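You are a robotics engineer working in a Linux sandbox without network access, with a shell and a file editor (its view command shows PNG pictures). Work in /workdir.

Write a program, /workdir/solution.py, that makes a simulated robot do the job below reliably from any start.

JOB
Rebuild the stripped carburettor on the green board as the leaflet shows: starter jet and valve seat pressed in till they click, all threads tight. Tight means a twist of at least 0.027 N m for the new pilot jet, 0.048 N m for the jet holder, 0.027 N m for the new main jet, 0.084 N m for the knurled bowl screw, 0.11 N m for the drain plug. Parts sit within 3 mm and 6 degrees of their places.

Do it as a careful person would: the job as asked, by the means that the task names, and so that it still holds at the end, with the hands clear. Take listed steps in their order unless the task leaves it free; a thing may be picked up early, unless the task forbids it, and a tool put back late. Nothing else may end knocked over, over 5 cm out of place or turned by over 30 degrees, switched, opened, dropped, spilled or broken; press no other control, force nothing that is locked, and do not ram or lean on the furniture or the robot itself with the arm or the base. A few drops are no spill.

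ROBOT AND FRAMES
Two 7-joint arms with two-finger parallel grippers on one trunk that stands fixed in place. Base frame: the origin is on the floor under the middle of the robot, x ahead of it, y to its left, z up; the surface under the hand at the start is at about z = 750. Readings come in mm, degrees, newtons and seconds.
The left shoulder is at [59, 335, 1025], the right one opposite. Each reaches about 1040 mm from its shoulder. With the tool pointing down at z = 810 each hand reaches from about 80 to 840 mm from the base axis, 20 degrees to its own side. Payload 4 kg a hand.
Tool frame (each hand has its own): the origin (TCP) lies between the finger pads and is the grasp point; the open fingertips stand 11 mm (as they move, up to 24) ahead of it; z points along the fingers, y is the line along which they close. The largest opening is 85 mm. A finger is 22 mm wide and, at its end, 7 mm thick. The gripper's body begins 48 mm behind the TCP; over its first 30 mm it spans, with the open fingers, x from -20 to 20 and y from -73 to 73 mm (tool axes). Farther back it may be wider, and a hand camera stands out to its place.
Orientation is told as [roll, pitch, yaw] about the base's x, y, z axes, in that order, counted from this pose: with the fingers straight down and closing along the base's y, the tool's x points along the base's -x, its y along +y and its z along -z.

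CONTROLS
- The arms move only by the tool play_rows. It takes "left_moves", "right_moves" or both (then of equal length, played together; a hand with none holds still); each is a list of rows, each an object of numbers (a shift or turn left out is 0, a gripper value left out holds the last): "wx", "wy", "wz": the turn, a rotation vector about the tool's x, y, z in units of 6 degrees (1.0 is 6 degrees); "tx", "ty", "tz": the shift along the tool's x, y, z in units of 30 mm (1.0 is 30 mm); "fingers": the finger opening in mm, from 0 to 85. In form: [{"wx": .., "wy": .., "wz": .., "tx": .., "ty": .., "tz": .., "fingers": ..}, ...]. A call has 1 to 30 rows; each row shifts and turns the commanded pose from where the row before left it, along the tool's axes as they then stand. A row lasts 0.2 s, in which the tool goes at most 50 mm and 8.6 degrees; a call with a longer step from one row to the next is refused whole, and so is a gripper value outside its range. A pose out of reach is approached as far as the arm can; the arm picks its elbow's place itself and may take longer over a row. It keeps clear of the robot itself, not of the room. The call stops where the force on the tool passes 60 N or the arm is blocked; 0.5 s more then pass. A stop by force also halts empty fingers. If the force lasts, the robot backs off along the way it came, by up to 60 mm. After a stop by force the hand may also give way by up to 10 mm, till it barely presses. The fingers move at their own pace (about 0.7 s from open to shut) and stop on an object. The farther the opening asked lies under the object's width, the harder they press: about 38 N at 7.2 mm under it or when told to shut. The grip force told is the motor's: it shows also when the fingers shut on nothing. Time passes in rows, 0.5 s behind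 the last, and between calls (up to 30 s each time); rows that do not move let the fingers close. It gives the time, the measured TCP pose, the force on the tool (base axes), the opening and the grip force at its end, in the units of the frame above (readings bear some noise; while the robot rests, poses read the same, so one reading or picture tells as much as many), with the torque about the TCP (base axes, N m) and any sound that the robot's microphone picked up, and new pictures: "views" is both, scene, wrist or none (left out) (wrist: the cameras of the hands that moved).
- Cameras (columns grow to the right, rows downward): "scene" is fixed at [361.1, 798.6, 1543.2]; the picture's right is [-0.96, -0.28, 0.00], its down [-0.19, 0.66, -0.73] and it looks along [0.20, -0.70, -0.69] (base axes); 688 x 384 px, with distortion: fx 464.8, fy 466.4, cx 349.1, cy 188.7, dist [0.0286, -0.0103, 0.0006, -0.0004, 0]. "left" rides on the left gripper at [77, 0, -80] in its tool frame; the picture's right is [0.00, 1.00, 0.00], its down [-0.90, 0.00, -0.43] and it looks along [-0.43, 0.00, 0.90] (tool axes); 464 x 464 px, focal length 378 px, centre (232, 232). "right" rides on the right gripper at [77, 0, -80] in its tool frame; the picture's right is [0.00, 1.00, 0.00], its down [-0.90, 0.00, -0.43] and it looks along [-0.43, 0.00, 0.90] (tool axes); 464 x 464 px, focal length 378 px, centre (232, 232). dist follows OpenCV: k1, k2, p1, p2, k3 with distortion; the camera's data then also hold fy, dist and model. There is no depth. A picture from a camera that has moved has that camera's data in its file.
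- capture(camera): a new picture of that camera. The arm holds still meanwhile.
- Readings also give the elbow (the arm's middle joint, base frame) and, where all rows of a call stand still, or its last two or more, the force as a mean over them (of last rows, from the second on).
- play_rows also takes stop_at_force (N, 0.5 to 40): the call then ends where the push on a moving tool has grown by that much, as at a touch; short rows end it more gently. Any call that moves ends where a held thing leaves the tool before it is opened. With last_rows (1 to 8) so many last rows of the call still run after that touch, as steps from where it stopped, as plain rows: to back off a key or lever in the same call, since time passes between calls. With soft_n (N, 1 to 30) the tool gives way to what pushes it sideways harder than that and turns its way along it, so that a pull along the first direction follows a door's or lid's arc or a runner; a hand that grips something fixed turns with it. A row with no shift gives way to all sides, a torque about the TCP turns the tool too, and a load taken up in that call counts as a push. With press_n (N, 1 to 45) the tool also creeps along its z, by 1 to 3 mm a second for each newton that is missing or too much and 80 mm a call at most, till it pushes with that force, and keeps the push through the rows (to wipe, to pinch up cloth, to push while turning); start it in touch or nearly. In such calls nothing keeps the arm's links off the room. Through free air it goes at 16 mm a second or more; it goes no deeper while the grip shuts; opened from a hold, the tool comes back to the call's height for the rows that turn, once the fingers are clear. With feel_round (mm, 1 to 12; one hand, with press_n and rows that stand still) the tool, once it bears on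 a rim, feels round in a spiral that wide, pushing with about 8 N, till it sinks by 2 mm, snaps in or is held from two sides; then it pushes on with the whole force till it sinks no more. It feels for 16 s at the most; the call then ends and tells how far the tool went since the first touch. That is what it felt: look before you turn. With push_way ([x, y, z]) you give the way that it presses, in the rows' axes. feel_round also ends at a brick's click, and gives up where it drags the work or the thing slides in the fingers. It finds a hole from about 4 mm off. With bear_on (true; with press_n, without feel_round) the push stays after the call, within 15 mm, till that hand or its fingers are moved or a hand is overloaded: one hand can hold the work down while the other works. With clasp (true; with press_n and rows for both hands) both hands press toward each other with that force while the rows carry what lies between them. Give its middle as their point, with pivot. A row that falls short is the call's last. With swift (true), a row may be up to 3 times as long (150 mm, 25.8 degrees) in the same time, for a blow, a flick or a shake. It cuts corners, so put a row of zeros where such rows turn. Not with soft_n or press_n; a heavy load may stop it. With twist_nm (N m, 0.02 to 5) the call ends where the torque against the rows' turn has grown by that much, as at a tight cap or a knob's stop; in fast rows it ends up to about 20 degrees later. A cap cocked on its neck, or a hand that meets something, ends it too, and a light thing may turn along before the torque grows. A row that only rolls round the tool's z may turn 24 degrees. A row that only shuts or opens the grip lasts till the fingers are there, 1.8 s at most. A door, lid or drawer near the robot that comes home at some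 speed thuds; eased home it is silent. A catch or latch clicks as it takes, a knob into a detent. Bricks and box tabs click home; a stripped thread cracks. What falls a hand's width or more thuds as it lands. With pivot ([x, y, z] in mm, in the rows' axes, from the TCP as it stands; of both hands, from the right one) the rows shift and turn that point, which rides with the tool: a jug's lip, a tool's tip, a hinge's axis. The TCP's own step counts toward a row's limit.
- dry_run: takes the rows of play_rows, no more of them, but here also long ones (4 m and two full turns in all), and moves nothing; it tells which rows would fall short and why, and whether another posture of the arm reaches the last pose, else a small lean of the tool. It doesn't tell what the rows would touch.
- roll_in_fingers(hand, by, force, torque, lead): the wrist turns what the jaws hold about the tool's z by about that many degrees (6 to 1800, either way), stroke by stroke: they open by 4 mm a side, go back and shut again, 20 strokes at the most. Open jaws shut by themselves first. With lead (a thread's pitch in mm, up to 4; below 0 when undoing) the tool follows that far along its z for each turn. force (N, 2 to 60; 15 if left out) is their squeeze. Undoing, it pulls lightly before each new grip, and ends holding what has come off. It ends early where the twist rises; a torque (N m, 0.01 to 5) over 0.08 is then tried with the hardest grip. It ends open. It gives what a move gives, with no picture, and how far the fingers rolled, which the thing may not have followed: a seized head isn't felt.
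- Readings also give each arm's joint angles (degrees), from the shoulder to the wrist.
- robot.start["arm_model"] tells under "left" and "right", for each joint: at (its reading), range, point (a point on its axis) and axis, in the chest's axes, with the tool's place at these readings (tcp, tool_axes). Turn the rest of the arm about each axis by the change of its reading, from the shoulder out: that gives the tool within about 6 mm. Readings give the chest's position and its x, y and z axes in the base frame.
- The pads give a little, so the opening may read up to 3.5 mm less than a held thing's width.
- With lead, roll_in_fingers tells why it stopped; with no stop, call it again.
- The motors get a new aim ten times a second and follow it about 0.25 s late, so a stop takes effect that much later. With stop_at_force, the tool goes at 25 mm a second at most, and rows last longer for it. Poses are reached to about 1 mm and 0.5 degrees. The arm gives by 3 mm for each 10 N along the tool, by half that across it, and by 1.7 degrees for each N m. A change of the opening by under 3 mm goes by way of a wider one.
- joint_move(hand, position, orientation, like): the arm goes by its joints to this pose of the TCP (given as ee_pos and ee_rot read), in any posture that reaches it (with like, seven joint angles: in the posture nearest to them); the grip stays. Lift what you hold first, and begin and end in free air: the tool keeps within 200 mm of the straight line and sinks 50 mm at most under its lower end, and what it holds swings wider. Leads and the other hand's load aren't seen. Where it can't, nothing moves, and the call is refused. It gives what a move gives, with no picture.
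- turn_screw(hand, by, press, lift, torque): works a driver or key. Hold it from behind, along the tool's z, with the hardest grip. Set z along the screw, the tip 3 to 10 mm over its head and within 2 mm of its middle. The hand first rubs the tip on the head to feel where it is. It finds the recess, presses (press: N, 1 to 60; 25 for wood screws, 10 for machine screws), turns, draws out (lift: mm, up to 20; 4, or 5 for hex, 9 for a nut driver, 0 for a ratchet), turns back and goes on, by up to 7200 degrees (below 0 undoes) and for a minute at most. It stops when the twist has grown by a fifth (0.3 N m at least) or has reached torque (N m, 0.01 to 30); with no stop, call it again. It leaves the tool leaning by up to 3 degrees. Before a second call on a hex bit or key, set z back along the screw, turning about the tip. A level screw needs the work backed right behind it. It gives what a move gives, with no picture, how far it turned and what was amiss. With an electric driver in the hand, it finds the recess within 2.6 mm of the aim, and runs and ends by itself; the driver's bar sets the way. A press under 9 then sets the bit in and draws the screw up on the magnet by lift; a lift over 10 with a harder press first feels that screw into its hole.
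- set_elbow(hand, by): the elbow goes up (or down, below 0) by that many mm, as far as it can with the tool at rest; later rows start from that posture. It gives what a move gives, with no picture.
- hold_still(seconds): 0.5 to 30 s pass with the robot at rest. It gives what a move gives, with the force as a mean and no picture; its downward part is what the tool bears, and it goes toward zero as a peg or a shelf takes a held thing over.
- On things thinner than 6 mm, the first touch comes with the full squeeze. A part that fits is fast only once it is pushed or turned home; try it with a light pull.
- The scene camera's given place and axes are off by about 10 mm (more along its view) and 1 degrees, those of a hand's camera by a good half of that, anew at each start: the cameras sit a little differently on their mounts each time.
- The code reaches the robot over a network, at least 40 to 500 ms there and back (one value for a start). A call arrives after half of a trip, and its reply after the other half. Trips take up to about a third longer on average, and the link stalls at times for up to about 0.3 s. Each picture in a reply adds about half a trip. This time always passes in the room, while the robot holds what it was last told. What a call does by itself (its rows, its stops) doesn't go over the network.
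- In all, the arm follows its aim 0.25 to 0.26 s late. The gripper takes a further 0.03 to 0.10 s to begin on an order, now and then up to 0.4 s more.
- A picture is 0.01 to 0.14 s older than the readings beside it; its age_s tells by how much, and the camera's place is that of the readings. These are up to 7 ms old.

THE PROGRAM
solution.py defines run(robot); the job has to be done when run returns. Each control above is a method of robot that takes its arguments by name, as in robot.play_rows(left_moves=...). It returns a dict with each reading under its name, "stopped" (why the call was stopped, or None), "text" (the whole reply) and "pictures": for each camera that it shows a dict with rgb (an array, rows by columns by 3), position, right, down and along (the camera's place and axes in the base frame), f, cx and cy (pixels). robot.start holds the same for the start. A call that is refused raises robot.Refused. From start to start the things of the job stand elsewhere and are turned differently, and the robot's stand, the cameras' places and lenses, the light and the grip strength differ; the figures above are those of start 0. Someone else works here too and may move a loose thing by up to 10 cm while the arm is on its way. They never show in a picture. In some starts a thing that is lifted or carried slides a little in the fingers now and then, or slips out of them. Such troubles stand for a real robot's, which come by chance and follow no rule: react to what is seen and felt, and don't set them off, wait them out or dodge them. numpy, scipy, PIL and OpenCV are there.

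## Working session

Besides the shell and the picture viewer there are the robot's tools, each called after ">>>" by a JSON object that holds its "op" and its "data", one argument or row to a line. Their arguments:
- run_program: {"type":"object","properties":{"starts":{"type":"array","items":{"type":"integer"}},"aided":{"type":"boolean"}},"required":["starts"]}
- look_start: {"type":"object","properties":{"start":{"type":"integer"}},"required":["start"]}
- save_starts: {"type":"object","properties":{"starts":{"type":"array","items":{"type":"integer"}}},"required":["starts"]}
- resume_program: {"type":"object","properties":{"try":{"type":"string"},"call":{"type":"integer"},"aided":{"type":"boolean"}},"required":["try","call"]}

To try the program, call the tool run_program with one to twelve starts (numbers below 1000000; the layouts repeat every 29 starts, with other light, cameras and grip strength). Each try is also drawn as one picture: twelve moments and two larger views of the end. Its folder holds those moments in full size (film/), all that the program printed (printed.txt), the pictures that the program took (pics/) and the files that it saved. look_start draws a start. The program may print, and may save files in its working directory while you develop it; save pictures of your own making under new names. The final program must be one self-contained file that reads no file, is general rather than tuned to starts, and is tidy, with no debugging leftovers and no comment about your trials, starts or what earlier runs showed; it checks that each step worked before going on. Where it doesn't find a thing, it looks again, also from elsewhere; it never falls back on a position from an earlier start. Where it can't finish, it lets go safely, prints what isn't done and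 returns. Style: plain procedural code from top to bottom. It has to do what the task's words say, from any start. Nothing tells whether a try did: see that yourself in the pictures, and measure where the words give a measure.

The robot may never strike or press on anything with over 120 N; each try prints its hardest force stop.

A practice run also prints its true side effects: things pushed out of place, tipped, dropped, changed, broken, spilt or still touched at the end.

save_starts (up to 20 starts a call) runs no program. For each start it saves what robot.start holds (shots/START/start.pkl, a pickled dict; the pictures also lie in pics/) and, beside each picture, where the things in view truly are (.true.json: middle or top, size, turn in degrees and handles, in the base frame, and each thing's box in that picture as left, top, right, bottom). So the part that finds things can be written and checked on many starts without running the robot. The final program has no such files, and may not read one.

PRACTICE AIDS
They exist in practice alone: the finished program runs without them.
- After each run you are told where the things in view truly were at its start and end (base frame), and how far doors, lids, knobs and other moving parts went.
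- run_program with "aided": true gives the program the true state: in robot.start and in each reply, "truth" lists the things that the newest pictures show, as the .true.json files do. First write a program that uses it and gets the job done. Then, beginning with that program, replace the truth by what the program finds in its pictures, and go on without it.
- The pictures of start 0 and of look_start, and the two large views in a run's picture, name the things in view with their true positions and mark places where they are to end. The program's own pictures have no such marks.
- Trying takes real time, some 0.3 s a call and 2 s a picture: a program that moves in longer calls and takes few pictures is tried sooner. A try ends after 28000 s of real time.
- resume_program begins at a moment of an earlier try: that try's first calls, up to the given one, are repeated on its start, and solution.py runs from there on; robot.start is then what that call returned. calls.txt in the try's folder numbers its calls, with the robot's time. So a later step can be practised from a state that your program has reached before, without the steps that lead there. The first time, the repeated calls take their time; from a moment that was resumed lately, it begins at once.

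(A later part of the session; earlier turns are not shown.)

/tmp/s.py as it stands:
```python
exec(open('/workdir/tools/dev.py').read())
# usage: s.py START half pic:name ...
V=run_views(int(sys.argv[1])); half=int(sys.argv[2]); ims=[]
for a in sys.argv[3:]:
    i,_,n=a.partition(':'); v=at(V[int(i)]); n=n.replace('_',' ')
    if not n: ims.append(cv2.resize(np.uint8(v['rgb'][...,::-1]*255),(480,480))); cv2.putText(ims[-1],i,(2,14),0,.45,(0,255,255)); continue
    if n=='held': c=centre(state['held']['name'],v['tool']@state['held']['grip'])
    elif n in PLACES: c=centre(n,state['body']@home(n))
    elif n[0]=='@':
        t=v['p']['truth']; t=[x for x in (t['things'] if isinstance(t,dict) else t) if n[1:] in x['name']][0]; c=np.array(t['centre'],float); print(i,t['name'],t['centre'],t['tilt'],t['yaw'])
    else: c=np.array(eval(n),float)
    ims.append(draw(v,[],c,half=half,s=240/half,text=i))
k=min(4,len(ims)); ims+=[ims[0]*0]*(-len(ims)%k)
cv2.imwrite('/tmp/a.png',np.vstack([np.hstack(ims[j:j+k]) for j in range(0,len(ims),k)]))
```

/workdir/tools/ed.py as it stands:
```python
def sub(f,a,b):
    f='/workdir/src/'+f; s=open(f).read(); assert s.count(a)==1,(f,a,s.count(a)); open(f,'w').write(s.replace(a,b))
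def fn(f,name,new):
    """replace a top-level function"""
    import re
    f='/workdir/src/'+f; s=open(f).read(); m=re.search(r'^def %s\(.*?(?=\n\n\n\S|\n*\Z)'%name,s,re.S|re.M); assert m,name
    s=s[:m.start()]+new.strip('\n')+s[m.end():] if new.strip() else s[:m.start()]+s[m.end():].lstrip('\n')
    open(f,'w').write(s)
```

```bash
cat /tmp/e.py
```

```text
import sys; sys.path.insert(0,'/workdir/tools')
from ed import sub, fn
B,M,V,W,S,T,P,H=['/workdir/src/%s.py'%n for n in '10_base 25_models 30_vision 40_world 50_search 60_travel 70_plan 80_handle'.split()]
sub(M,'turned_part((ring(4.4), 6), (ring(7.2), 15.4))','turned_part((ring(4), 6.6), (ring(7.2), 15.4))')
sub(M,'(ring(3.9), 4.5), (hexagon(8), 12)','(ring(3.9), 5), (hexagon(8), 12)')
sub(M,'(ring(9), 6.5), (ring(16.5), 8), (hexagon','(ring(9), 7), (ring(16.3), 8.5), (hexagon')
sub(M,'"float needle": ((-15, 0), 19.3, 15.7, 14, 10.1)','"float needle": ((-15, 0), 19.3, 16, 16.3, 10.1)')
sub(M,'"gasket": ((0, 0), 35, 8, 3, 0)','"gasket": ((0, 0), 35, 3.9, 3, 0)')
sub(M,'''SCREWS = ("first''','''THIN = {"gasket": mark(rectangle(-39, 39, -27.9, 27.9, 6), 2), "copper washer": mark(ring(14), 2)}  # with their middle lines
SCREWS = ("first''')

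sub(B,'''    state["heard"] += str(reply.get("heard", ""))
''','''    heard = str(reply.get("heard", ""))
    state["unlatched"] += heard.count("pop") - heard.count("snap")
''')
sub(B,'''heard="", busy=None, held=None, turned=0.0, body=None, fitted={}, guesses=[], empty=[],
                 calibration={},''','''busy=None, held=None, lost=None, turned=0.0, unlatched=0, body=None, fitted={},
                 guesses=[], empty=[], calibration={},
                ''')

fn(S,'ways_to_rest','''@cache
def lying(name):
    """The rotation with which the part comes to rest on its side."""
    corners = corners_of(name) - middle_of(name)
    return max((turn(angle * X) for angle in range(78, 103)), key=lambda rotation: (corners @ rotation[2]).min())


def floors_near(spot, slack, solids):
    """The heights of what lies under and around the spot: the bench, the board or the tops of solids."""
    points = grounded([spot + [x, y, 0] for x, y in product(np.linspace(-slack, slack, 5), repeat=2)])
    for solid in near_line(solids, spot, spot - 50 * Z, 1.5 * slack):
        top = solid["corners"][:, 2].max()
        over = (np.c_[points[:, :2], np.tile([top - 0.5, -1], (len(points), 1))] @ solid["planes"].T).max(1) < 0
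        points[over & (points[:, 2] < top) & (top < spot[2] + 2), 2] = top
    return [floor for floor in set(points[:, 2].round(1)) if floor > spot[2] - 65]


def ways_to_rest(name, spot, toppled, solids):
    """Poses that the part may have near this spot, each with how far it may be off."""
    slack = size_of(name)
    floors = floors_near(spot, slack / 2 + 2, solids)
    spins = [turn(spin * Z) for spin in np.arange(0, SYMMETRY.get(name, 1), 15 if slack > 20 else 20)]
    if not toppled and name not in SCREWS:
        return [(resting(name, spin, spot, floor), [2, 2, 0.2, 0.01, 0.01, 10 if name in SYMMETRY else 0.01])
                for floor in floors for spin in spins]
    beyond = abs(apply(inverse(state["board"]), spot)[:2]) - [125, 300]
    edge_way, flat = state["board"][:3, 1 - beyond.argmax()], []
    askew = [(turn(tilt * edge_way) @ spin, BENCH_Z) for tilt in (-22, -11, 11, 22) for spin in spins
             if abs(beyond.max()) < slack + 8 and BENCH_Z > spot[2] - 65]
    if name in LARGE or name in THIN:
        askew += [(spin, floor + 3) for spin in spins for floor in floors]
    else:
        flat += [spin @ turn(180 * X) for spin in spins if name in (*BRASS, "drain plug")]
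        flat += [turn(spin * Z) @ lying(name) for spin in range(0, 360, 20)]
    return ([(resting(name, rotation, spot, floor), [2, 2, 1.5, 6, 6, 10]) for rotation, floor in askew]
            + [(resting(name, rotation, spot, floor), [2, 2, 0.15, 1.5, 1.5, 10]) for rotation in flat for floor in floors])
''')
sub(S,'hidden(spot[None], camera(view)','hidden(spot[None] + 1.5 * Z, camera(view)')
sub(S,'ways_to_rest(name, spot, toppled) if near]','ways_to_rest(name, spot, toppled, others) if near]')
sub(S,'''def colour_merit(views, name, pose):
    """The jets and the seat are of brass; the needle is grey, with a red tip."""
''','''def colour_merit(views, name, pose, others):
    """The jets and the seat are of brass, the washer is red and the gasket green; the needle is grey, with a red tip."""
    if name in THIN:
        lines = [(view, apply(pose, shown_edges(view, THIN[name], pose, others + view["gripper"])[:, :3])) for view in views]
        rgb = np.vstack([[[0, 0, 0]]] + [sample(view["rgb"], project(view, line)[None])[0] for view, line in lines if len(line)])
        return float(np.mean(green(rgb) if name == "gasket" else rgb[:, 0] > 1.25 * rgb[:, 1]) - 1) / 2
''')
sub(S,'colour_merit(views, name, pose), pose','colour_merit(views, name, pose, others), pose')
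fn(S,'search','''def search(views, names, others, level=0.0, around=None):
    """Add guesses at where these parts are: standing, and toppled if that fits poorly. The level counts from the ground."""
    spots, hiding = {}, [solid for solid in others if not level or solid["corners"][:, 2].max() > BOARD_Z + level + 35]
    for toppled, name in product((False, True), names):
        chosen = likeliest(state["guesses"])
        if name not in chosen or chosen[name]["merit"] < 0.52:
            heights, size, radius, count = SIGHTING[name]
            if size not in spots:
                spots[size] = [spot for spot, _ in peaks(views, np.add(heights, level), size, hiding)
                               if around is None or np.linalg.norm((spot - around)[:2]) < (70 if level > 60 else 150)]
            sure = [solid for guess in chosen.values() if guess["merit"] > 0.52
                    for solid in solids_at(SHAPES[guess["name"]], guess["pose"])]
            free = [spot for spot in spots[size][:count] if not near_line(sure, spot, spot, -2)
                    and (near := showing(views, spot, others)) and (name not in BRASS or brassy(near, spot))]
            state["guesses"] += recognise(views, name, free, radius + 2 * toppled, toppled, others)
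''')

fn(T,'refit_body','''def refit_body(views, apart_from=None, others=()):
    """Refine the body's pose; it is taken to have been pushed only if that fits clearly better."""
    shape, starts = assembly(apart_from), [state["body"]]
    stayed = fit_pose(views, shape, state["body"], [0.5, 0.5, 0.1, 0.02, 0.02, 0.5], (2.5, 1.5, 1.5), others)
    if stayed[1] < 0.45:
        slid = [slide_pose(views, shape, state["body"] @ frame(rotation=turn(spin * Z)), 22, 2, 2.5, others)
                for spin in range(-24, 25, 3)]
        starts += [pose for pose, _ in sorted(slid, key=lambda fit: -fit[1])[:2]]
    pushed = max((fit_pose(views, shape, pose, [3, 3, 0.1, 0.02, 0.02, 3], (8, 5, 3, 2, 1.5), others) for pose in starts),
                 key=lambda fit: fit[1])
    pose, match = pushed if pushed[1] > stayed[1] + 0.05 else stayed
    if match < 0.25:
        raise Trouble("the body is not where it was")
    state["body"] = pose


def look_at_body():
    views = look_closely(apply(state["body"], [[0, 0, DECK + 20]]), [], 200)
    refit_body(views)
    return views
''')
fn(T,'find','''def searches(around):
    """Views to search, with the levels and the point to search around: near that point first, then everywhere."""
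    yield [], (), None
    if around is not None:
        yield survey(240, around), (0, 10), around
        if np.linalg.norm((around - state["body"][:3, 3])[:2]) < 150:
            yield look_at_body(), (DECK + 41 * ("float bowl" in state["fitted"]),), state["body"][:3, 3]
    yield survey(300), (0,), None
    yield survey(200), (0, 10), None


def find(name):
    """The part's pose from a close look. If it is not where it was thought to be, search again, wider and closer."""
    last, around = likeliest(state["guesses"]).get(name), state["lost"]
    if around is None and last and last["merit"] > 0.45:
        around = centre(name, last["pose"])
    for guess in state["guesses"]:
        guess["close"] = False
    for views, levels, point in searches(around):
        for level in levels:
            search(views, [name], fixtures(), level, point)
        for _ in range(6):
            guess = likeliest(state["guesses"]).get(name)
            if guess is None:
                break
            if guess.get("close"):
                state["lost"] = None
                return guess["pose"]
            inspect(guess)
    raise Trouble("it was not found")
''')

sub(P,'''    return [(cost, frame(rotation=turn(spin * Z)) @ hold) for cost, hold in holds for spin''','''    return [(cost, turned(hold, spin * Z, point)) for cost, hold in holds for spin''')
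sub(P,'''def plan(name, pose, targets''','''def over_fingertips(name, target, hold):
    """The target, raised by as much as the fingertips stand out under the part."""
    tips = apply(target @ hold, [(x, 0, fingertip(GRIPS[name][0])) for x in (-11, 11)])
    return shifted(target, max(apply(target, corners_of(name))[:, 2].min() - tips[:, 2].min(), 0) * Z)


def plan(name, pose, targets''')
sub(P,'''        puts = best_poses([target @ hold for target in targets if picks], (width, width + 4), solids, way, preferred_turn)''',
'''        puts = best_poses([over_fingertips(name, target, hold) @ hold for target in targets if picks],
                          (width, width + 4), solids, way, preferred_turn)''')
sub(P,'''    righting = [(abs(lean - 30) / 10, hold) for lean in (30, 40, 50) for hold in spins(sideways_hold(name, lean, 1), 180)]
''','''    righting = [(abs(lean - 30) / 10, hold) for lean in (30, 40, 50)
                for hold in spins(sideways_hold(name, lean, min(length - 7.5 - lean / 4, 1)), 180)]
''')
sub(P,'''    lying = [(abs(lean - 90)''','''    sideways = [(abs(lean - 90)''')
sub(P,'''             for hold in spins(sideways_hold(name, lean, length * 0.6''','''                for hold in spins(sideways_hold(name, lean, length * 0.6''')
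sub(P,'righting[:2])], lying)','righting[:2])], sideways)')

fn(H,'look_at_body','')
fn(H,'let_go','''def let_go():
    """Put back what the hand holds, or note where it was lost; then take the hand up."""
    hand, held = state["busy"], state["held"]
    if hand:
        call("hold_still", seconds=1.0)
        if held and has_hold(hand, held["name"]):
            put_down(hand, held["origin"])
        elif held:
            state["lost"] = centre(held["name"], tool(hand) @ held["grip"])
            if np.linalg.norm((state["lost"] - centre(held["name"], held["origin"]))[:2]) < 30:
                remember(held["name"], held["origin"])
        state["held"] = None
        if state["now"][hand + "_grip_force"] > 2:
            set_fingers(hand, opening(hand) + 7)
        move(hand, raised(hand, tool(hand)))
''')
sub(H,'''    state["guesses"].append({"name": name, "pose": pose, "merit": 1.0, "known": RACK_SPREAD if name in RACKED else None})
''','''    remember(name, pose)
''')
sub(T,'''def inspect(guess):''','''def remember(name, pose, spread=None):
    """Note where the part should be. With a spread, a close look also tries this very pose."""
    state["guesses"].append({"name": name, "pose": pose, "merit": 1.0, "known": spread or name in RACKED and RACK_SPREAD})


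def inspect(guess):''')
fn(H,'insert','''def insert(way):
    """Bring the held part over its place, correct by what the camera shows, and feel it in."""
    hand, name, held = way["hand"], way["name"], state["held"]
    _, mouth, inside, lowest, _ = PLACES[name]
    spin = (inverse(state["body"] @ home(name)) @ way["target"])[:3, :3]
    stages = [mouth + 3, *[inside + 5] * (mouth - inside > 17), lowest - 2]

    def goal(foot, aside=(0, 0)):
        return state["body"] @ home(name, foot) @ frame((*aside, 0), spin) @ inverse(held["grip"])

    travel(hand, leaned(hand, goal(mouth + 20)))
    for attempt, aside in enumerate([(0, 0)] * 4 + [*ring(1.6, sides=4), (0, 0), *ring(3, sides=5)]):
        view = look(hand)
        see_grip(view, [0.3, 0.5, 0.7], (0, 2, 4, 6))
        refit_body([view], None, solids_at(SHAPES[name], view["tool"] @ held["grip"]))
        move(hand, goal(mouth + 3, aside))
        for start, end in zip(stages, stages[1:]):
            settle(hand, goal(start, aside), 0.4)
            if advance(hand, -way_out(name), start - end, 12 if name == COLLAR else 5):
                break
        x, y, foot = (inverse(state["body"] @ home(name, 0)) @ tool(hand) @ held["grip"])[:3, 3]
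        if foot < inside and (np.hypot(x, y) < 0.9 or inside < mouth - 1 or attempt > 2) and has_hold(hand, name):
            return
        move(hand, goal(mouth + 6, aside), step=10)
    raise Trouble("it does not go in")
''')
fn(H,'press_home','''def press_home(name):
    """Press the part till it has clicked in, and not popped out since."""
    for force in (8, 14, 22):
        down = press_on(name, force)
        if down and state["unlatched"] <= 0:
            return True
    return down
''')
fn(H,'press_again','''def press_again():
    """A pop tells that a pressed part has come out of its catch. The valve seat can be pressed through its needle."""
    fitted = state["fitted"]
    names = ["float needle" if "float needle" in fitted else "valve seat"] * ("twin float" not in fitted) + ["starter jet"]
    for force, name in product((10, 14, 18), names):
        if state["unlatched"] > 0 and name in fitted and "float bowl" not in fitted:
            press_on(name, force)
    if state["unlatched"] > 0:
        print("A pressed part may not be in its catch.")
''')
fn(H,'turning_pose','''def turning_pose(hand, name, foot):
    """The tool's pose for turning the part: midway through a short stroke, or at the start of a long one."""
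    axis, offset = state["body"] @ home(name, foot), GRIPS[name][2]
    if not offset:
        return min((spun @ upright_hold(name, 0, 0) for spun in spins(axis, 5)), key=lambda pose: abs(wrist_turn(hand, pose) - 340))
    poses = [spun @ upright_hold(name, 0, side) for spun, side in zip(spins(axis, 180), (offset, -offset))]
    return min((pose for pose in poses if abs(wrist_turn(hand, pose) - 180) < 125),
               key=lambda pose: abs(wrist_turn(hand, pose) - present_wrist_turn(hand)))


def short_stroke(hand, name, pose, twist):
    """Grip anew and turn the part by as much as its neighbours leave room for."""
    axis, gap = (state["body"] @ home(name))[:3, 3], open_width(name) - 1
    if abs(wrap(yaw_of(pose) - yaw_of(tool(hand)))) > 45:
        set_fingers(hand, gap)
        rise(hand, 25)
        move(hand, shifted(pose, 25 * Z))
        settle(hand, shifted(pose, 25 * Z))
    move(hand, pose, turned(pose, 33 * Z, axis), first=[row(fingers=gap)])
    settle(hand, turned(pose, 33 * Z, axis), 0.8)
    return stroke(hand, name, 66, [*map(float, apply(inverse(pose), axis)[:2]), 0.0], twist)


def long_stroke(hand, name, point, twist):
    """Open, roll the wrist back by whole sixths of a turn, grip anew at this point and turn the part."""
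    back = 60 * max((345 - present_wrist_turn(hand)) // 60, 0)
    count = int(np.ceil(back / 23.5))
    play(hand, [row(fingers=open_width(name) - 1)] + [row(rotation=-back / max(count, 1) * Z)] * count)
    settle(hand, frame(point, pointing_down(yaw_of(tool(hand)))), 0.8)
    return stroke(hand, name, min(300, present_wrist_turn(hand) - 12), None, twist)
''')
fn(H,'screw_home','''def screw_home(name):
    """Turn the part stroke by stroke. Returns whether it is tight: the twist has stopped strokes in a row early."""
    final, (pitch, degrees, twist), offset = PLACES[name][-1], THREADS[name], GRIPS[name][2]
    hand, early, aside = state["busy"], 0, np.zeros(3)
    if state["held"]:
        pivot, state["held"] = [*map(float, state["held"]["grip"][:2, 3]), 0.0], None
        state["turned"], _ = stroke(hand, name, min(24 if offset else 230, present_wrist_turn(hand) - 12), pivot, None)
    else:
        hand = min(HANDS, key=lambda other: stretch(other, turning_pose(other, name, final)) > ARM_REACH - 4 or 0.5 * (other != hand))
        pose = turning_pose(hand, name, final + 5)
        travel(hand, leaned(hand, shifted(pose, 20 * Z)), open_width(name) - 1)
        settle(hand, leaned(hand, shifted(pose, 20 * Z)))
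        move(hand, pose)
    tight, most = False, max(state["turned"], degrees) + 900
    while not tight and state["turned"] < most:
        to_go = degrees - state["turned"]
        pose = turning_pose(hand, name, final + max(pitch * to_go / 360 - 0.5, 0.4))
        limit = twist if to_go > -300 else 0.75 * twist
        if offset:
            done, stopped = short_stroke(hand, name, pose, limit if to_go < 350 else None)
        else:
            done, stopped = long_stroke(hand, name, pose[:3, 3] + aside, limit)
            pull = np.array(state["now"][hand + "_contact_force"]) * [1, 1, 0]
            aside += 0.2 * pull * (1 - 3 / max(np.linalg.norm(pull), 3))
        if opening(hand) < GRIPS[name][0] / 2:
            break
        state["turned"] += done
        early = (early + 1 if done < 50 else 1) if stopped else 0
        tight = early >= (2 if to_go - done < 100 else 5)
    set_fingers(hand, open_width(name) - 1)
    rise(hand, 25)
    return tight
''')
fn(H,'see_fitted','''def see_fitted(name):
    """Look at the part's place. Returns the merit of the best fit there and that pose."""
    final, large = PLACES[name][-1], size_of(name) > 24 and name not in SCREWS
    top = apply(state["body"] @ home(name), corners_of(name)[:, 2].max() * Z)
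    views = look_closely(top[None], [] if large else fixtures(name), 200 if large else 165)
    refit_body(views, name, solids_at(SHAPES[name], state["body"] @ home(name)))
    return fit_at_place(views, name)


def fit_at_place(views, name):
    final, large = PLACES[name][-1], size_of(name) > 24 and name not in SCREWS
    spread, others = [1.5, 1.5, 1.5, 3, 3, 3] if large else [0.5, 0.5, 1.5, 1, 1, 15], solids_at(assembly(name), state["body"])
    tries = [spun for higher in (0, 2.5, 5) for spun in spins(state["body"] @ home(name, final + higher), 20)
             [:3 if SYMMETRY.get(name) == 60 else 1]]
    tries += [pose @ frame((x, y, 0)) for pose in tries[1:] for x, y in ring(6, sides=4) if large]
    return max((refine(views, name, pose, spread, others) for pose in tries), key=lambda fit: fit[0])


def check_fitted(name):
    """Whether the part is seen at home. If it is missing, or lies askew and cannot be driven home, it counts as loose again."""
    merit, pose = see_fitted(name)
    miss = inverse(state["body"] @ home(name)) @ pose
    if merit > 0.2 and np.linalg.norm(miss[:3, 3]) < 2.5 and angle_between(miss[:3, 2], Z) < 5:
        state["fitted"][name] = home(name) @ frame(miss[:3, 3] * [1, 1, 0], turn(yaw_of(miss) * Z))
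        return True
    if merit <= 0.2 or name not in (*THREADS, *PRESSED):
        del state["fitted"][name]
        state["lost"] = pose[:3, 3]
        if merit > 0.2:
            remember(name, pose, [1, 1, 1, 3, 3, 3])
    return False
''')
fn(H,'fit_part','''def recover(name):
    """After a trouble: free the hand, find the body again, and see whether a part that was lost has dropped into its place."""
    let_go()
    try:
        look_at_body()
    except Trouble:
        find_body()
    place = (state["body"] @ home(name))[:3, 3]
    if state["lost"] is not None and np.linalg.norm((state["lost"] - place)[:2]) < 20 and see_fitted(name)[0] > 0.45:
        state["fitted"][name], state["turned"], state["lost"] = home(name), 0.0, None


def fit_part(name):
    """Fit the part and check it. Returns whether it is home."""
    troubled, state["unlatched"], state["lost"] = False, int(name in PRESSED), None
    for _ in range(8):
        try:
            if troubled:
                recover(name)
            if (troubled or not state["fitted"]) and "drain plug" not in state["fitted"]:
                make_room()
            troubled = False
            if name not in state["fitted"]:
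                insert(fetch(name))
                state["fitted"][name], state["turned"] = home(name), 0.0
                if name in SCREWS or name not in THREADS:
                    release(state["busy"])
            firm = press_home(name) if name in PRESSED else screw_home(name) if name in THREADS else True
            if check_fitted(name) and firm:
                press_again()
                return True
            print(f"The {name} is not home yet.")
        except Trouble as trouble:
            print(f"Trouble with the {name}: {trouble}.")
            troubled = True
    return False
''')
fn(H,'run','''def run(robot):
    begin(robot)
    to_do = list(PLACES)
    try:
        state["board"] = board_from_colour([make_view(robot.start["pictures"][hand], hand, tool(hand), opening(hand))
                                            for hand in HANDS])
        park("right")
        state["busy"] = "left"
        views = find_body()
        for name, pose in RACKED.items():
            remember(name, state["board"] @ pose)
        search(views, [name for name in SIGHTING if name not in RACKED], fixtures() + loose_solids())
        while to_do and fit_part(to_do[0]):
            to_do.pop(0)
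    except Trouble as trouble:
        print(f"Giving up: {trouble}.")
    try:
        let_go()
        if state["busy"]:
            park(state["busy"])
    except Trouble as trouble:
        print(f"The hand could not be taken aside: {trouble}.")
    print("Not fitted: " + ", ".join(to_do) + "." if to_do else "The carburettor is rebuilt.")
''')
s=open(H).read(); a=s.rindex('def recover():'); b=s.index('def run(robot)'); open(H,'w').write(s[:a]+s[b:])
```

```bash
cd /workdir; diff -r src /tmp/src_028; cp -r src /tmp/src_pre_e
sed -i "s#B,M,V,W,S,T,P,H=\['/workdir/src/%s.py'%n#B,M,V,W,S,T,P,H=['%s.py'%n#" /tmp/e.py
sed -i "s#^s=open(H).read(); a=#H='/workdir/src/'+H; s=open(H).read(); a=#" /tmp/e.py
python3 /tmp/e.py && ./mk dev_log && echo OK
```

```text
diff -r src/dev_log.py /tmp/src_028/dev_log.py
44c44
< wrapd('search',lambda r,v,names,o,*a: log('search #%d'%len(PICS),a[:1],gl(g for n,g in likeliest(state['guesses']).items() if n in names)))
---
> wrapd('search',lambda r,v,names,o: log('search #%d'%len(PICS),gl(g for n,g in likeliest(state['guesses']).items() if n in names)))
57,59c57,58
< def refit_body(v,a=None,o=()):
<     p0=state["body"]; FITS.clear()
<     try: _rb(v,a,o)
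---
> def refit_body(v,o=()):
>     try: _rb(v,o)
61c60
<         p=state["body"]; log('  body #%d d %s %.1f m %.2f %.2f'%(len(PICS),(inverse(p0)@p)[:3,3],yaw_of(inverse(p0)@p),FIT[0][2],max(f[2] for f in FIT[1:])))
---
>         p0,p=FIT[-1][0],state['body']; log('  body #%d d %s %.1f m %.2f %.2f'%(len(PICS),(inverse(p0)@p)[:3,3],yaw_of(inverse(p0)@p),FIT[-2][2],FIT[-1][2]))
OK
```

```bash
cd /workdir; cat src/10_base.py src/20_shapes.py
```

```text
"""Rebuild the stripped carburettor as its leaflet shows. Lengths are in mm, angles in degrees."""
from functools import cache
from itertools import product

import cv2
import numpy as np
from scipy import ndimage
from scipy.spatial import ConvexHull
from scipy.spatial.transform import Rotation

HANDS = ("left", "right")
SIDE = {"left": 1.0, "right": -1.0}
X, Y, Z = np.eye(3)
TOOL_DOWN = np.diag([-1.0, 1.0, -1.0])
CAMERA_PLACE = np.array([77.0, 0.0, -80.0])
CAMERA_AXES = np.array([[0, 1, 0], [-0.9026, 0, -0.4305], [-0.4305, 0, 0.9026]]).T
UPPER_ARM, FOREARM, WRIST_TO_TCP = 420.0, 315.0, 309.5
ARM_REACH = 724.0
BENCH_Z = 750.0
BOARD_Z = 762.0
SAFE_Z = 938.0

state = {}


class Trouble(Exception):
    """A step did not work."""


# ---------------------------------------------------------------- geometry

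def unit(v):
    return np.asarray(v, float) / np.linalg.norm(v)


def turn(vector):
    """The rotation matrix for a rotation vector in degrees."""
    return Rotation.from_rotvec(np.asarray(vector, float), degrees=True).as_matrix()


def turn_of(matrix):
    return Rotation.from_matrix(matrix).as_rotvec(degrees=True)


def align(a, b):
    """The least rotation that takes direction a to direction b."""
    axis = np.cross(a, b)
    size = np.linalg.norm(axis)
    if size < 1e-9:
        return np.eye(3) if np.dot(a, b) > 0 else turn(180 * unit(np.cross(a, [0.6, 0.8, 0.1])))
    return turn(axis / size * np.degrees(np.arctan2(size, np.dot(a, b))))


def angle_between(a, b):
    return float(np.degrees(np.arccos(np.clip(np.dot(unit(a), unit(b)), -1, 1))))


def heading(v):
    return float(np.degrees(np.arctan2(v[1], v[0])))


def wrap(angle, period=360.0):
    return (angle + period / 2) % period - period / 2


def frame(position=(0, 0, 0), rotation=np.eye(3)):
    pose = np.eye(4)
    pose[:3, :3], pose[:3, 3] = rotation, position
    return pose


def shifted(pose, shift):
    return frame(pose[:3, 3] + shift, pose[:3, :3])


def turned(pose, vector, point):
    """The pose after a turn about this point."""
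    rotation = turn(vector)
    return frame(point + rotation @ (pose[:3, 3] - point), rotation @ pose[:3, :3])


def apply(pose, points):
    return np.asarray(points, float) @ pose[:3, :3].T + pose[:3, 3]


def inverse(pose):
    return frame(-pose[:3, :3].T @ pose[:3, 3], pose[:3, :3].T)


def pointing_down(yaw, lean=0.0):
    """Tool axes at this yaw, leaning about the closing axis (above 0 lifts the camera)."""
    return turn(yaw * Z) @ turn(lean * Y) @ TOOL_DOWN


def yaw_of(pose):
    return heading(pose[:3, 1]) - 90


def fingertip(opening):
    """How far the fingertips stand ahead of the TCP."""
    return float(np.sqrt(57.15 ** 2 - (opening / 2 - 5.5) ** 2) - 32.7)


# ---------------------------------------------------------------- arms

def call(name, **arguments):
    try:
        reply = getattr(state["robot"], name)(**arguments)
    except state["robot"].Refused as refusal:
        raise Trouble(f"{name} was refused: {refusal}") from refusal
    if "left_ee_pos" in reply:
        state["now"] = reply
    heard = str(reply.get("heard", ""))
    state["unlatched"] += heard.count("pop") - heard.count("snap")
    return reply


def tool(hand):
    now = state["now"]
    axes = Rotation.from_euler("xyz", now[hand + "_ee_rot"], degrees=True).as_matrix() @ TOOL_DOWN
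    return frame(now[hand + "_ee_pos"], axes)


def opening(hand):
    return state["now"][hand + "_gripper_width"]


def from_shoulder(hand, pose):
    return apply(pose, -WRIST_TO_TCP * Z) - state["shoulder"][hand]


def stretch(hand, pose):
    return float(np.linalg.norm(from_shoulder(hand, pose)))


def nearest_hand(point):
    return min(HANDS, key=lambda hand: np.linalg.norm(point - state["shoulder"][hand]))


def wrist_turn(hand, pose):
    """The tool's yaw within the wrist's range, 0 to 360: at both ends the camera faces the shoulder."""
    return (yaw_of(pose) - heading(from_shoulder(hand, pose))) % 360


def present_wrist_turn(hand):
    by_joint = 180 - SIDE[hand] * state["now"][hand + "_joint angles"][6]
    return by_joint + wrap(wrist_turn(hand, tool(hand)) - by_joint)


def wrist_bend(hand, pose):
    """With the elbow up: the angle from the forearm to the tool, and how far that bend is out of the arm's plane."""
    way, span = unit(from_shoulder(hand, pose)), stretch(hand, pose)
    along = (UPPER_ARM ** 2 - FOREARM ** 2 + span ** 2) / (2 * span)
    forearm = (span - along) * way - np.sqrt(max(UPPER_ARM ** 2 - along ** 2, 0)) * unit(Z - way[2] * way)
    return angle_between(forearm, pose[:3, 2]), angle_between(np.cross(forearm, pose[:3, 2]), np.cross(Z, way))


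def reachable(hand, pose, spare=0.0):
    if not 290 <= stretch(hand, pose) <= ARM_REACH - spare or abs(wrist_turn(hand, pose) - 180) > 168:
        return False
    bend, twist = wrist_bend(hand, pose)
    return pose[2, 2] < -0.99 or (18 < bend < 108 and twist < 100)


def leaned(hand, pose, point=None):
    """The pose, leaned outward about the point (or the TCP) as far as the arm needs to reach it."""
    point = pose[:3, 3] if point is None else point
    axis = unit(np.cross(point - state["shoulder"][hand], Z))
    for lean in range(46):
        result = turned(pose, lean * axis, point)
        if stretch(hand, result) <= ARM_REACH - 2:
            break
    return result


def row(shift=(0, 0, 0), rotation=(0, 0, 0), fingers=None):
    values = np.r_[np.asarray(shift) / 30, np.asarray(rotation) / 6]
    result = dict(zip(("tx", "ty", "tz", "wx", "wy", "wz"), map(float, values)))
    if fingers is not None:
        result["fingers"] = float(np.clip(fingers, 0, 85))
    return result


def way_through(hand, poses, step):
    """Poses a row apart along straight lines; the tool turns the way that the wrist's range allows."""
    way, wrist = [tool(hand)], present_wrist_turn(hand)
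    for end in poses:
        start = way[-1]
        spin = wrap(yaw_of(end) - yaw_of(start))
        wrist += spin - wrap(heading(from_shoulder(hand, end)) - heading(from_shoulder(hand, start)))
        if abs(spin) >= 5:
            spin, wrist = spin + wrist_turn(hand, end) - wrist, wrist_turn(hand, end)
        shift, lean = end[:3, 3] - start[:3, 3], turn_of(align(start[:3, 2], end[:3, 2]))
        roll = wrap(heading(end[:3, 0] @ turn(lean) @ start[:3, :3]) + spin) - spin
        count = int(max(np.linalg.norm(shift) / step, np.hypot(roll, np.linalg.norm(lean)) / 8.3)) + 1
        way += [frame(start[:3, 3] + s * shift, turn(s * lean) @ start[:3, :3] @ turn(s * roll * Z))
                for s in np.linspace(0, 1, count + 1)[1:]]
    return way


def play(hand, rows, **options):
    """Play the rows. Returns whether they ended at a touch or twist that the options ask for."""
    for first in range(0, len(rows), 30):
        stopped = call("play_rows", **{hand + "_moves": rows[first:first + 30]}, **options)["stopped"]
        if stopped and not options:
            raise Trouble(stopped)
        if stopped:
            return True
    return False


def move(hand, *poses, step=45.0, fingers=None, first=()):
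    way = way_through(hand, poses, step)
    steps = [inverse(a) @ b for a, b in zip(way, way[1:])]
    play(hand, [*first] + [row(s[:3, 3], turn_of(s[:3, :3]), fingers) for s in steps])


def settle(hand, goal, tolerance=0.6):
    """Correct the tool's pose till it is at the goal. The joints stick a little, so later corrections are smaller."""
    for share in (1.0, 0.7, 0.5, 0.0):
        miss = inverse(tool(hand)) @ goal
        shift, rotation = miss[:3, 3], turn_of(miss[:3, :3])
        if max(np.linalg.norm(shift), np.linalg.norm(rotation)) < (tolerance if share else 3):
            return
        share = 1.0 if np.linalg.norm(shift) > 2.5 else share
        move(hand, tool(hand) @ frame(share * shift, turn(share * rotation)))
    if np.linalg.norm(tool(hand)[:3, 3] - goal[:3, 3]) > 3:
        raise Trouble("the arm does not reach its goal")


def set_fingers(hand, gap):
    play(hand, [row(fingers=gap), row()])


def begin(robot):
    chest = np.array(robot.start["chest position"])
    state.update(robot=robot, now=robot.start, busy=None, held=None, lost=None, turned=0.0, unlatched=0, body=None, fitted={},
                 guesses=[], empty=[], calibration={},
                 offsets={hand: [] for hand in HANDS}, mount={hand: np.zeros(6) for hand in HANDS},
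                 shoulder={hand: chest + [59.0, 335.0 * SIDE[hand], 0.0] for hand in HANDS})


# ---------------------------------------------------------------- shapes
# A shape is a set of convex solids, with points along every edge that a picture can show.

def ring(diameter, x=0.0, y=0.0, sides=24):
    a = np.arange(sides) * 2 * np.pi / sides
    return np.c_[x + diameter / 2 * np.cos(a), y + diameter / 2 * np.sin(a)]


def hexagon(across_flats):
    return ring(across_flats / np.cos(np.pi / 6), sides=6)


def rectangle(x0, x1, y0, y1, radius=0.0):
    corners = [(x1 - radius, y1 - radius), (x0 + radius, y1 - radius),
               (x0 + radius, y0 + radius), (x1 - radius, y0 + radius)]
    if not radius:
        return np.array(corners, float)
    return np.array([(x + radius * np.cos(a), y + radius * np.sin(a)) for i, (x, y) in enumerate(corners)
                     for a in (i + np.linspace(0, 1, 4)) * np.pi / 2])


def convex(planes, corners):
    middle = (corners.min(0) + corners.max(0)) / 2
    return {"planes": planes, "corners": corners, "ball": np.r_[middle, np.linalg.norm(corners - middle, axis=1).max()]}


def edge(a, b, normal_1, normal_2, sharp, spacing):
    """Rows of: point, tangent, the normals of both faces, sharpness, length stood for."""
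    length = np.linalg.norm(b - a)
    count = int(np.ceil(length / spacing))
    points = a + (np.arange(count)[:, None] + 0.5) / count * (b - a)
    return np.c_[points, np.tile(np.r_[(b - a) / length, normal_1, normal_2, sharp, length / count], (count, 1))]


def mark(outline, z, normal=Z, spacing=2.0):
    """A closed line on a flat face, such as the mouth of a hole."""
    corners = np.c_[outline, np.full(len(outline), z)]
    lines = [edge(a, b, normal, normal, 1, spacing) for a, b in zip(corners, np.roll(corners, -1, 0))]
    return {"edges": np.vstack(lines), "solids": []}


def prism(outline, z0, z1, spacing=1.5, sharp=True):
    low = np.c_[outline, np.full(len(outline), z0)]
    ahead, rise = np.roll(low, -1, 0), (z1 - z0) * Z
    normals = np.array([unit(np.cross(b - a, Z)) for a, b in zip(low, ahead)])
    lines = []
    for a, b, normal, before in zip(low, ahead, normals, np.roll(normals, 1, 0)):
        lines += [edge(a, b, normal, -Z, sharp, spacing), edge(a + rise, b + rise, normal, Z, sharp, spacing),
                  edge(a, a + rise, normal, before, sharp and normal @ before < 0.4, spacing)]
    planes = np.vstack([np.c_[normals, (normals * low).sum(1)], [0, 0, 1, z1], [0, 0, -1, -z0]])
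    return {"edges": np.vstack(lines), "solids": [convex(planes, np.vstack([low, low + rise]))]}


def box(x0, x1, y0, y1, z0, z1, spacing=3.0):
    return prism(rectangle(x0, x1, min(y0, y1), max(y0, y1)), z0, z1, spacing)


def rounded_box(x0, x1, y0, y1, z0, z1, radius):
    """A box with rounded edges, of which pictures show only the outline."""
    low, high = np.array([x0, min(y0, y1), z0]) + radius, np.array([x1, max(y0, y1), z1]) - radius
    eighth = [unit(v) for v in ((1, 0, 0), (0, 1, 0), (0, 0, 1), (1, 1, 0), (1, 0, 1), (0, 1, 1), (1, 1, 1))]
    corners = np.array([np.where(np.array(signs) > 0, high, low) + radius * v * signs
                        for signs in product((-1, 1), repeat=3) for v in eighth])
    hull = ConvexHull(corners)
    normals = hull.equations[:, :3]
    lines = [edge(*corners[np.delete(face, k)], normals[i], normals[j], 0, 2.0)
             for i, face in enumerate(hull.simplices) for k, j in enumerate(hull.neighbors[i])
             if i < j and normals[i] @ normals[j] < 0.9999]
    planes = np.unique(np.round(hull.equations * [1, 1, 1, -1], 5), axis=0)
    return {"edges": np.vstack(lines), "solids": [convex(planes, corners)]}


def joined(*shapes):
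    return {"edges": np.vstack([s["edges"] for s in shapes]), "solids": [b for s in shapes for b in s["solids"]]}


def unlined(shape):
    """The shape as something that only hides and obstructs."""
    return {"edges": shape["edges"][:0], "solids": shape["solids"]}


def solids_at(shape, pose):
    solids = []
    for solid in shape["solids"]:
        normals = solid["planes"][:, :3] @ pose[:3, :3].T
        planes = np.c_[normals, solid["planes"][:, 3] + normals @ pose[:3, 3]]
        solids.append(convex(planes, apply(pose, solid["corners"])))
    return solids


def placed(shape, pose):
    edges = shape["edges"].copy()
    edges[:, :3] = apply(pose, edges[:, :3])
    edges[:, 3:12] = (edges[:, 3:12].reshape(-1, 3) @ pose[:3, :3].T).reshape(-1, 9)
    return {"edges": edges, "solids": solids_at(shape, pose)}


def near_line(solids, start, end, distance):
    """Those solids that may come within this distance of the line."""
    balls, way = np.array([solid["ball"] for solid in solids]).reshape(-1, 4), end - start
    along = np.clip((balls[:, :3] - start) @ way / (way @ way + 1e-9), 0, 1)
    apart = np.linalg.norm(balls[:, :3] - start - along[:, None] * way, axis=1) - balls[:, 3]
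    return [solids[i] for i in np.nonzero(apart < distance)[0]]


def hidden(points, eye, solids, margin=-0.2):
    """Which points have a solid between themselves and the eye."""
    result = np.zeros(len(points), bool)
    if not len(points) or not solids:
        return result
    middle = points.mean(0)
    for solid in near_line(solids, middle, eye, np.linalg.norm(points - middle, axis=1).max() + abs(margin)):
        normals, offsets = solid["planes"][:, :3], solid["planes"][:, 3:] + margin
        outside = normals @ points.T - offsets
        rate = (normals @ eye)[:, None] - offsets - outside + 1e-9
        crossing = -outside / rate
        result |= np.where(rate < 0, crossing, 0).max(0).clip(0) < np.where(rate > 0, crossing, 1).min(0).clip(None, 1)
    return result


def finger_blocks(gap):
    """The fingers and their links in the tool frame, at this opening: x, y and z ranges."""
    tip, half = fingertip(gap), gap / 2
    return [block for s in (-1, 1) for block in (
        (-11, 11, s * half, s * (half + 7), tip - 38, tip),
        (-8, 8, s * half, s * (half + 10.5), tip - 12, tip - 5.5),
        (-8, 8, s * half, s * (half + 13), tip - 40, tip - 11),
        (-19.5, 19.5, s * half, s * (half + 16), -50, tip - 38),
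        (-14, 14, s * half, s * (half * 0.75 + 42), -50, tip - 44))]


def block_solid(x0, x1, y0, y1, z0, z1):
    low, high = np.array([x0, min(y0, y1), z0], float), np.array([x1, max(y0, y1), z1], float)
    corners = np.array([[x, y, z] for x in (x0, x1) for y in (y0, y1) for z in (z0, z1)], float)
    return convex(np.r_[np.c_[np.eye(3), high], np.c_[-np.eye(3), -low]], corners)


def blocks(*ranges):
    """Boxes that only hide and obstruct."""
    return {"edges": np.zeros((0, 14)), "solids": [block_solid(*r) for r in ranges]}


Z_TO_X = frame(rotation=turn(90 * Y))
FINGER_STRIP = placed(mark(rectangle(0, 34.35, -2.63, 2.63), 0.0, spacing=1.0), Z_TO_X)


def turned_part(*sections, bore=0.0):
    """A part made of (outline, top) sections stacked from its foot, with a hole in its top."""
    tops = [0.0] + [top for _, top in sections]
    pieces = [prism(outline, z0, z1, 0.8) for (outline, z1), z0 in zip(sections, tops)]
    return joined(*pieces, *([mark(ring(bore), tops[-1], spacing=0.8)] if bore else []))
```

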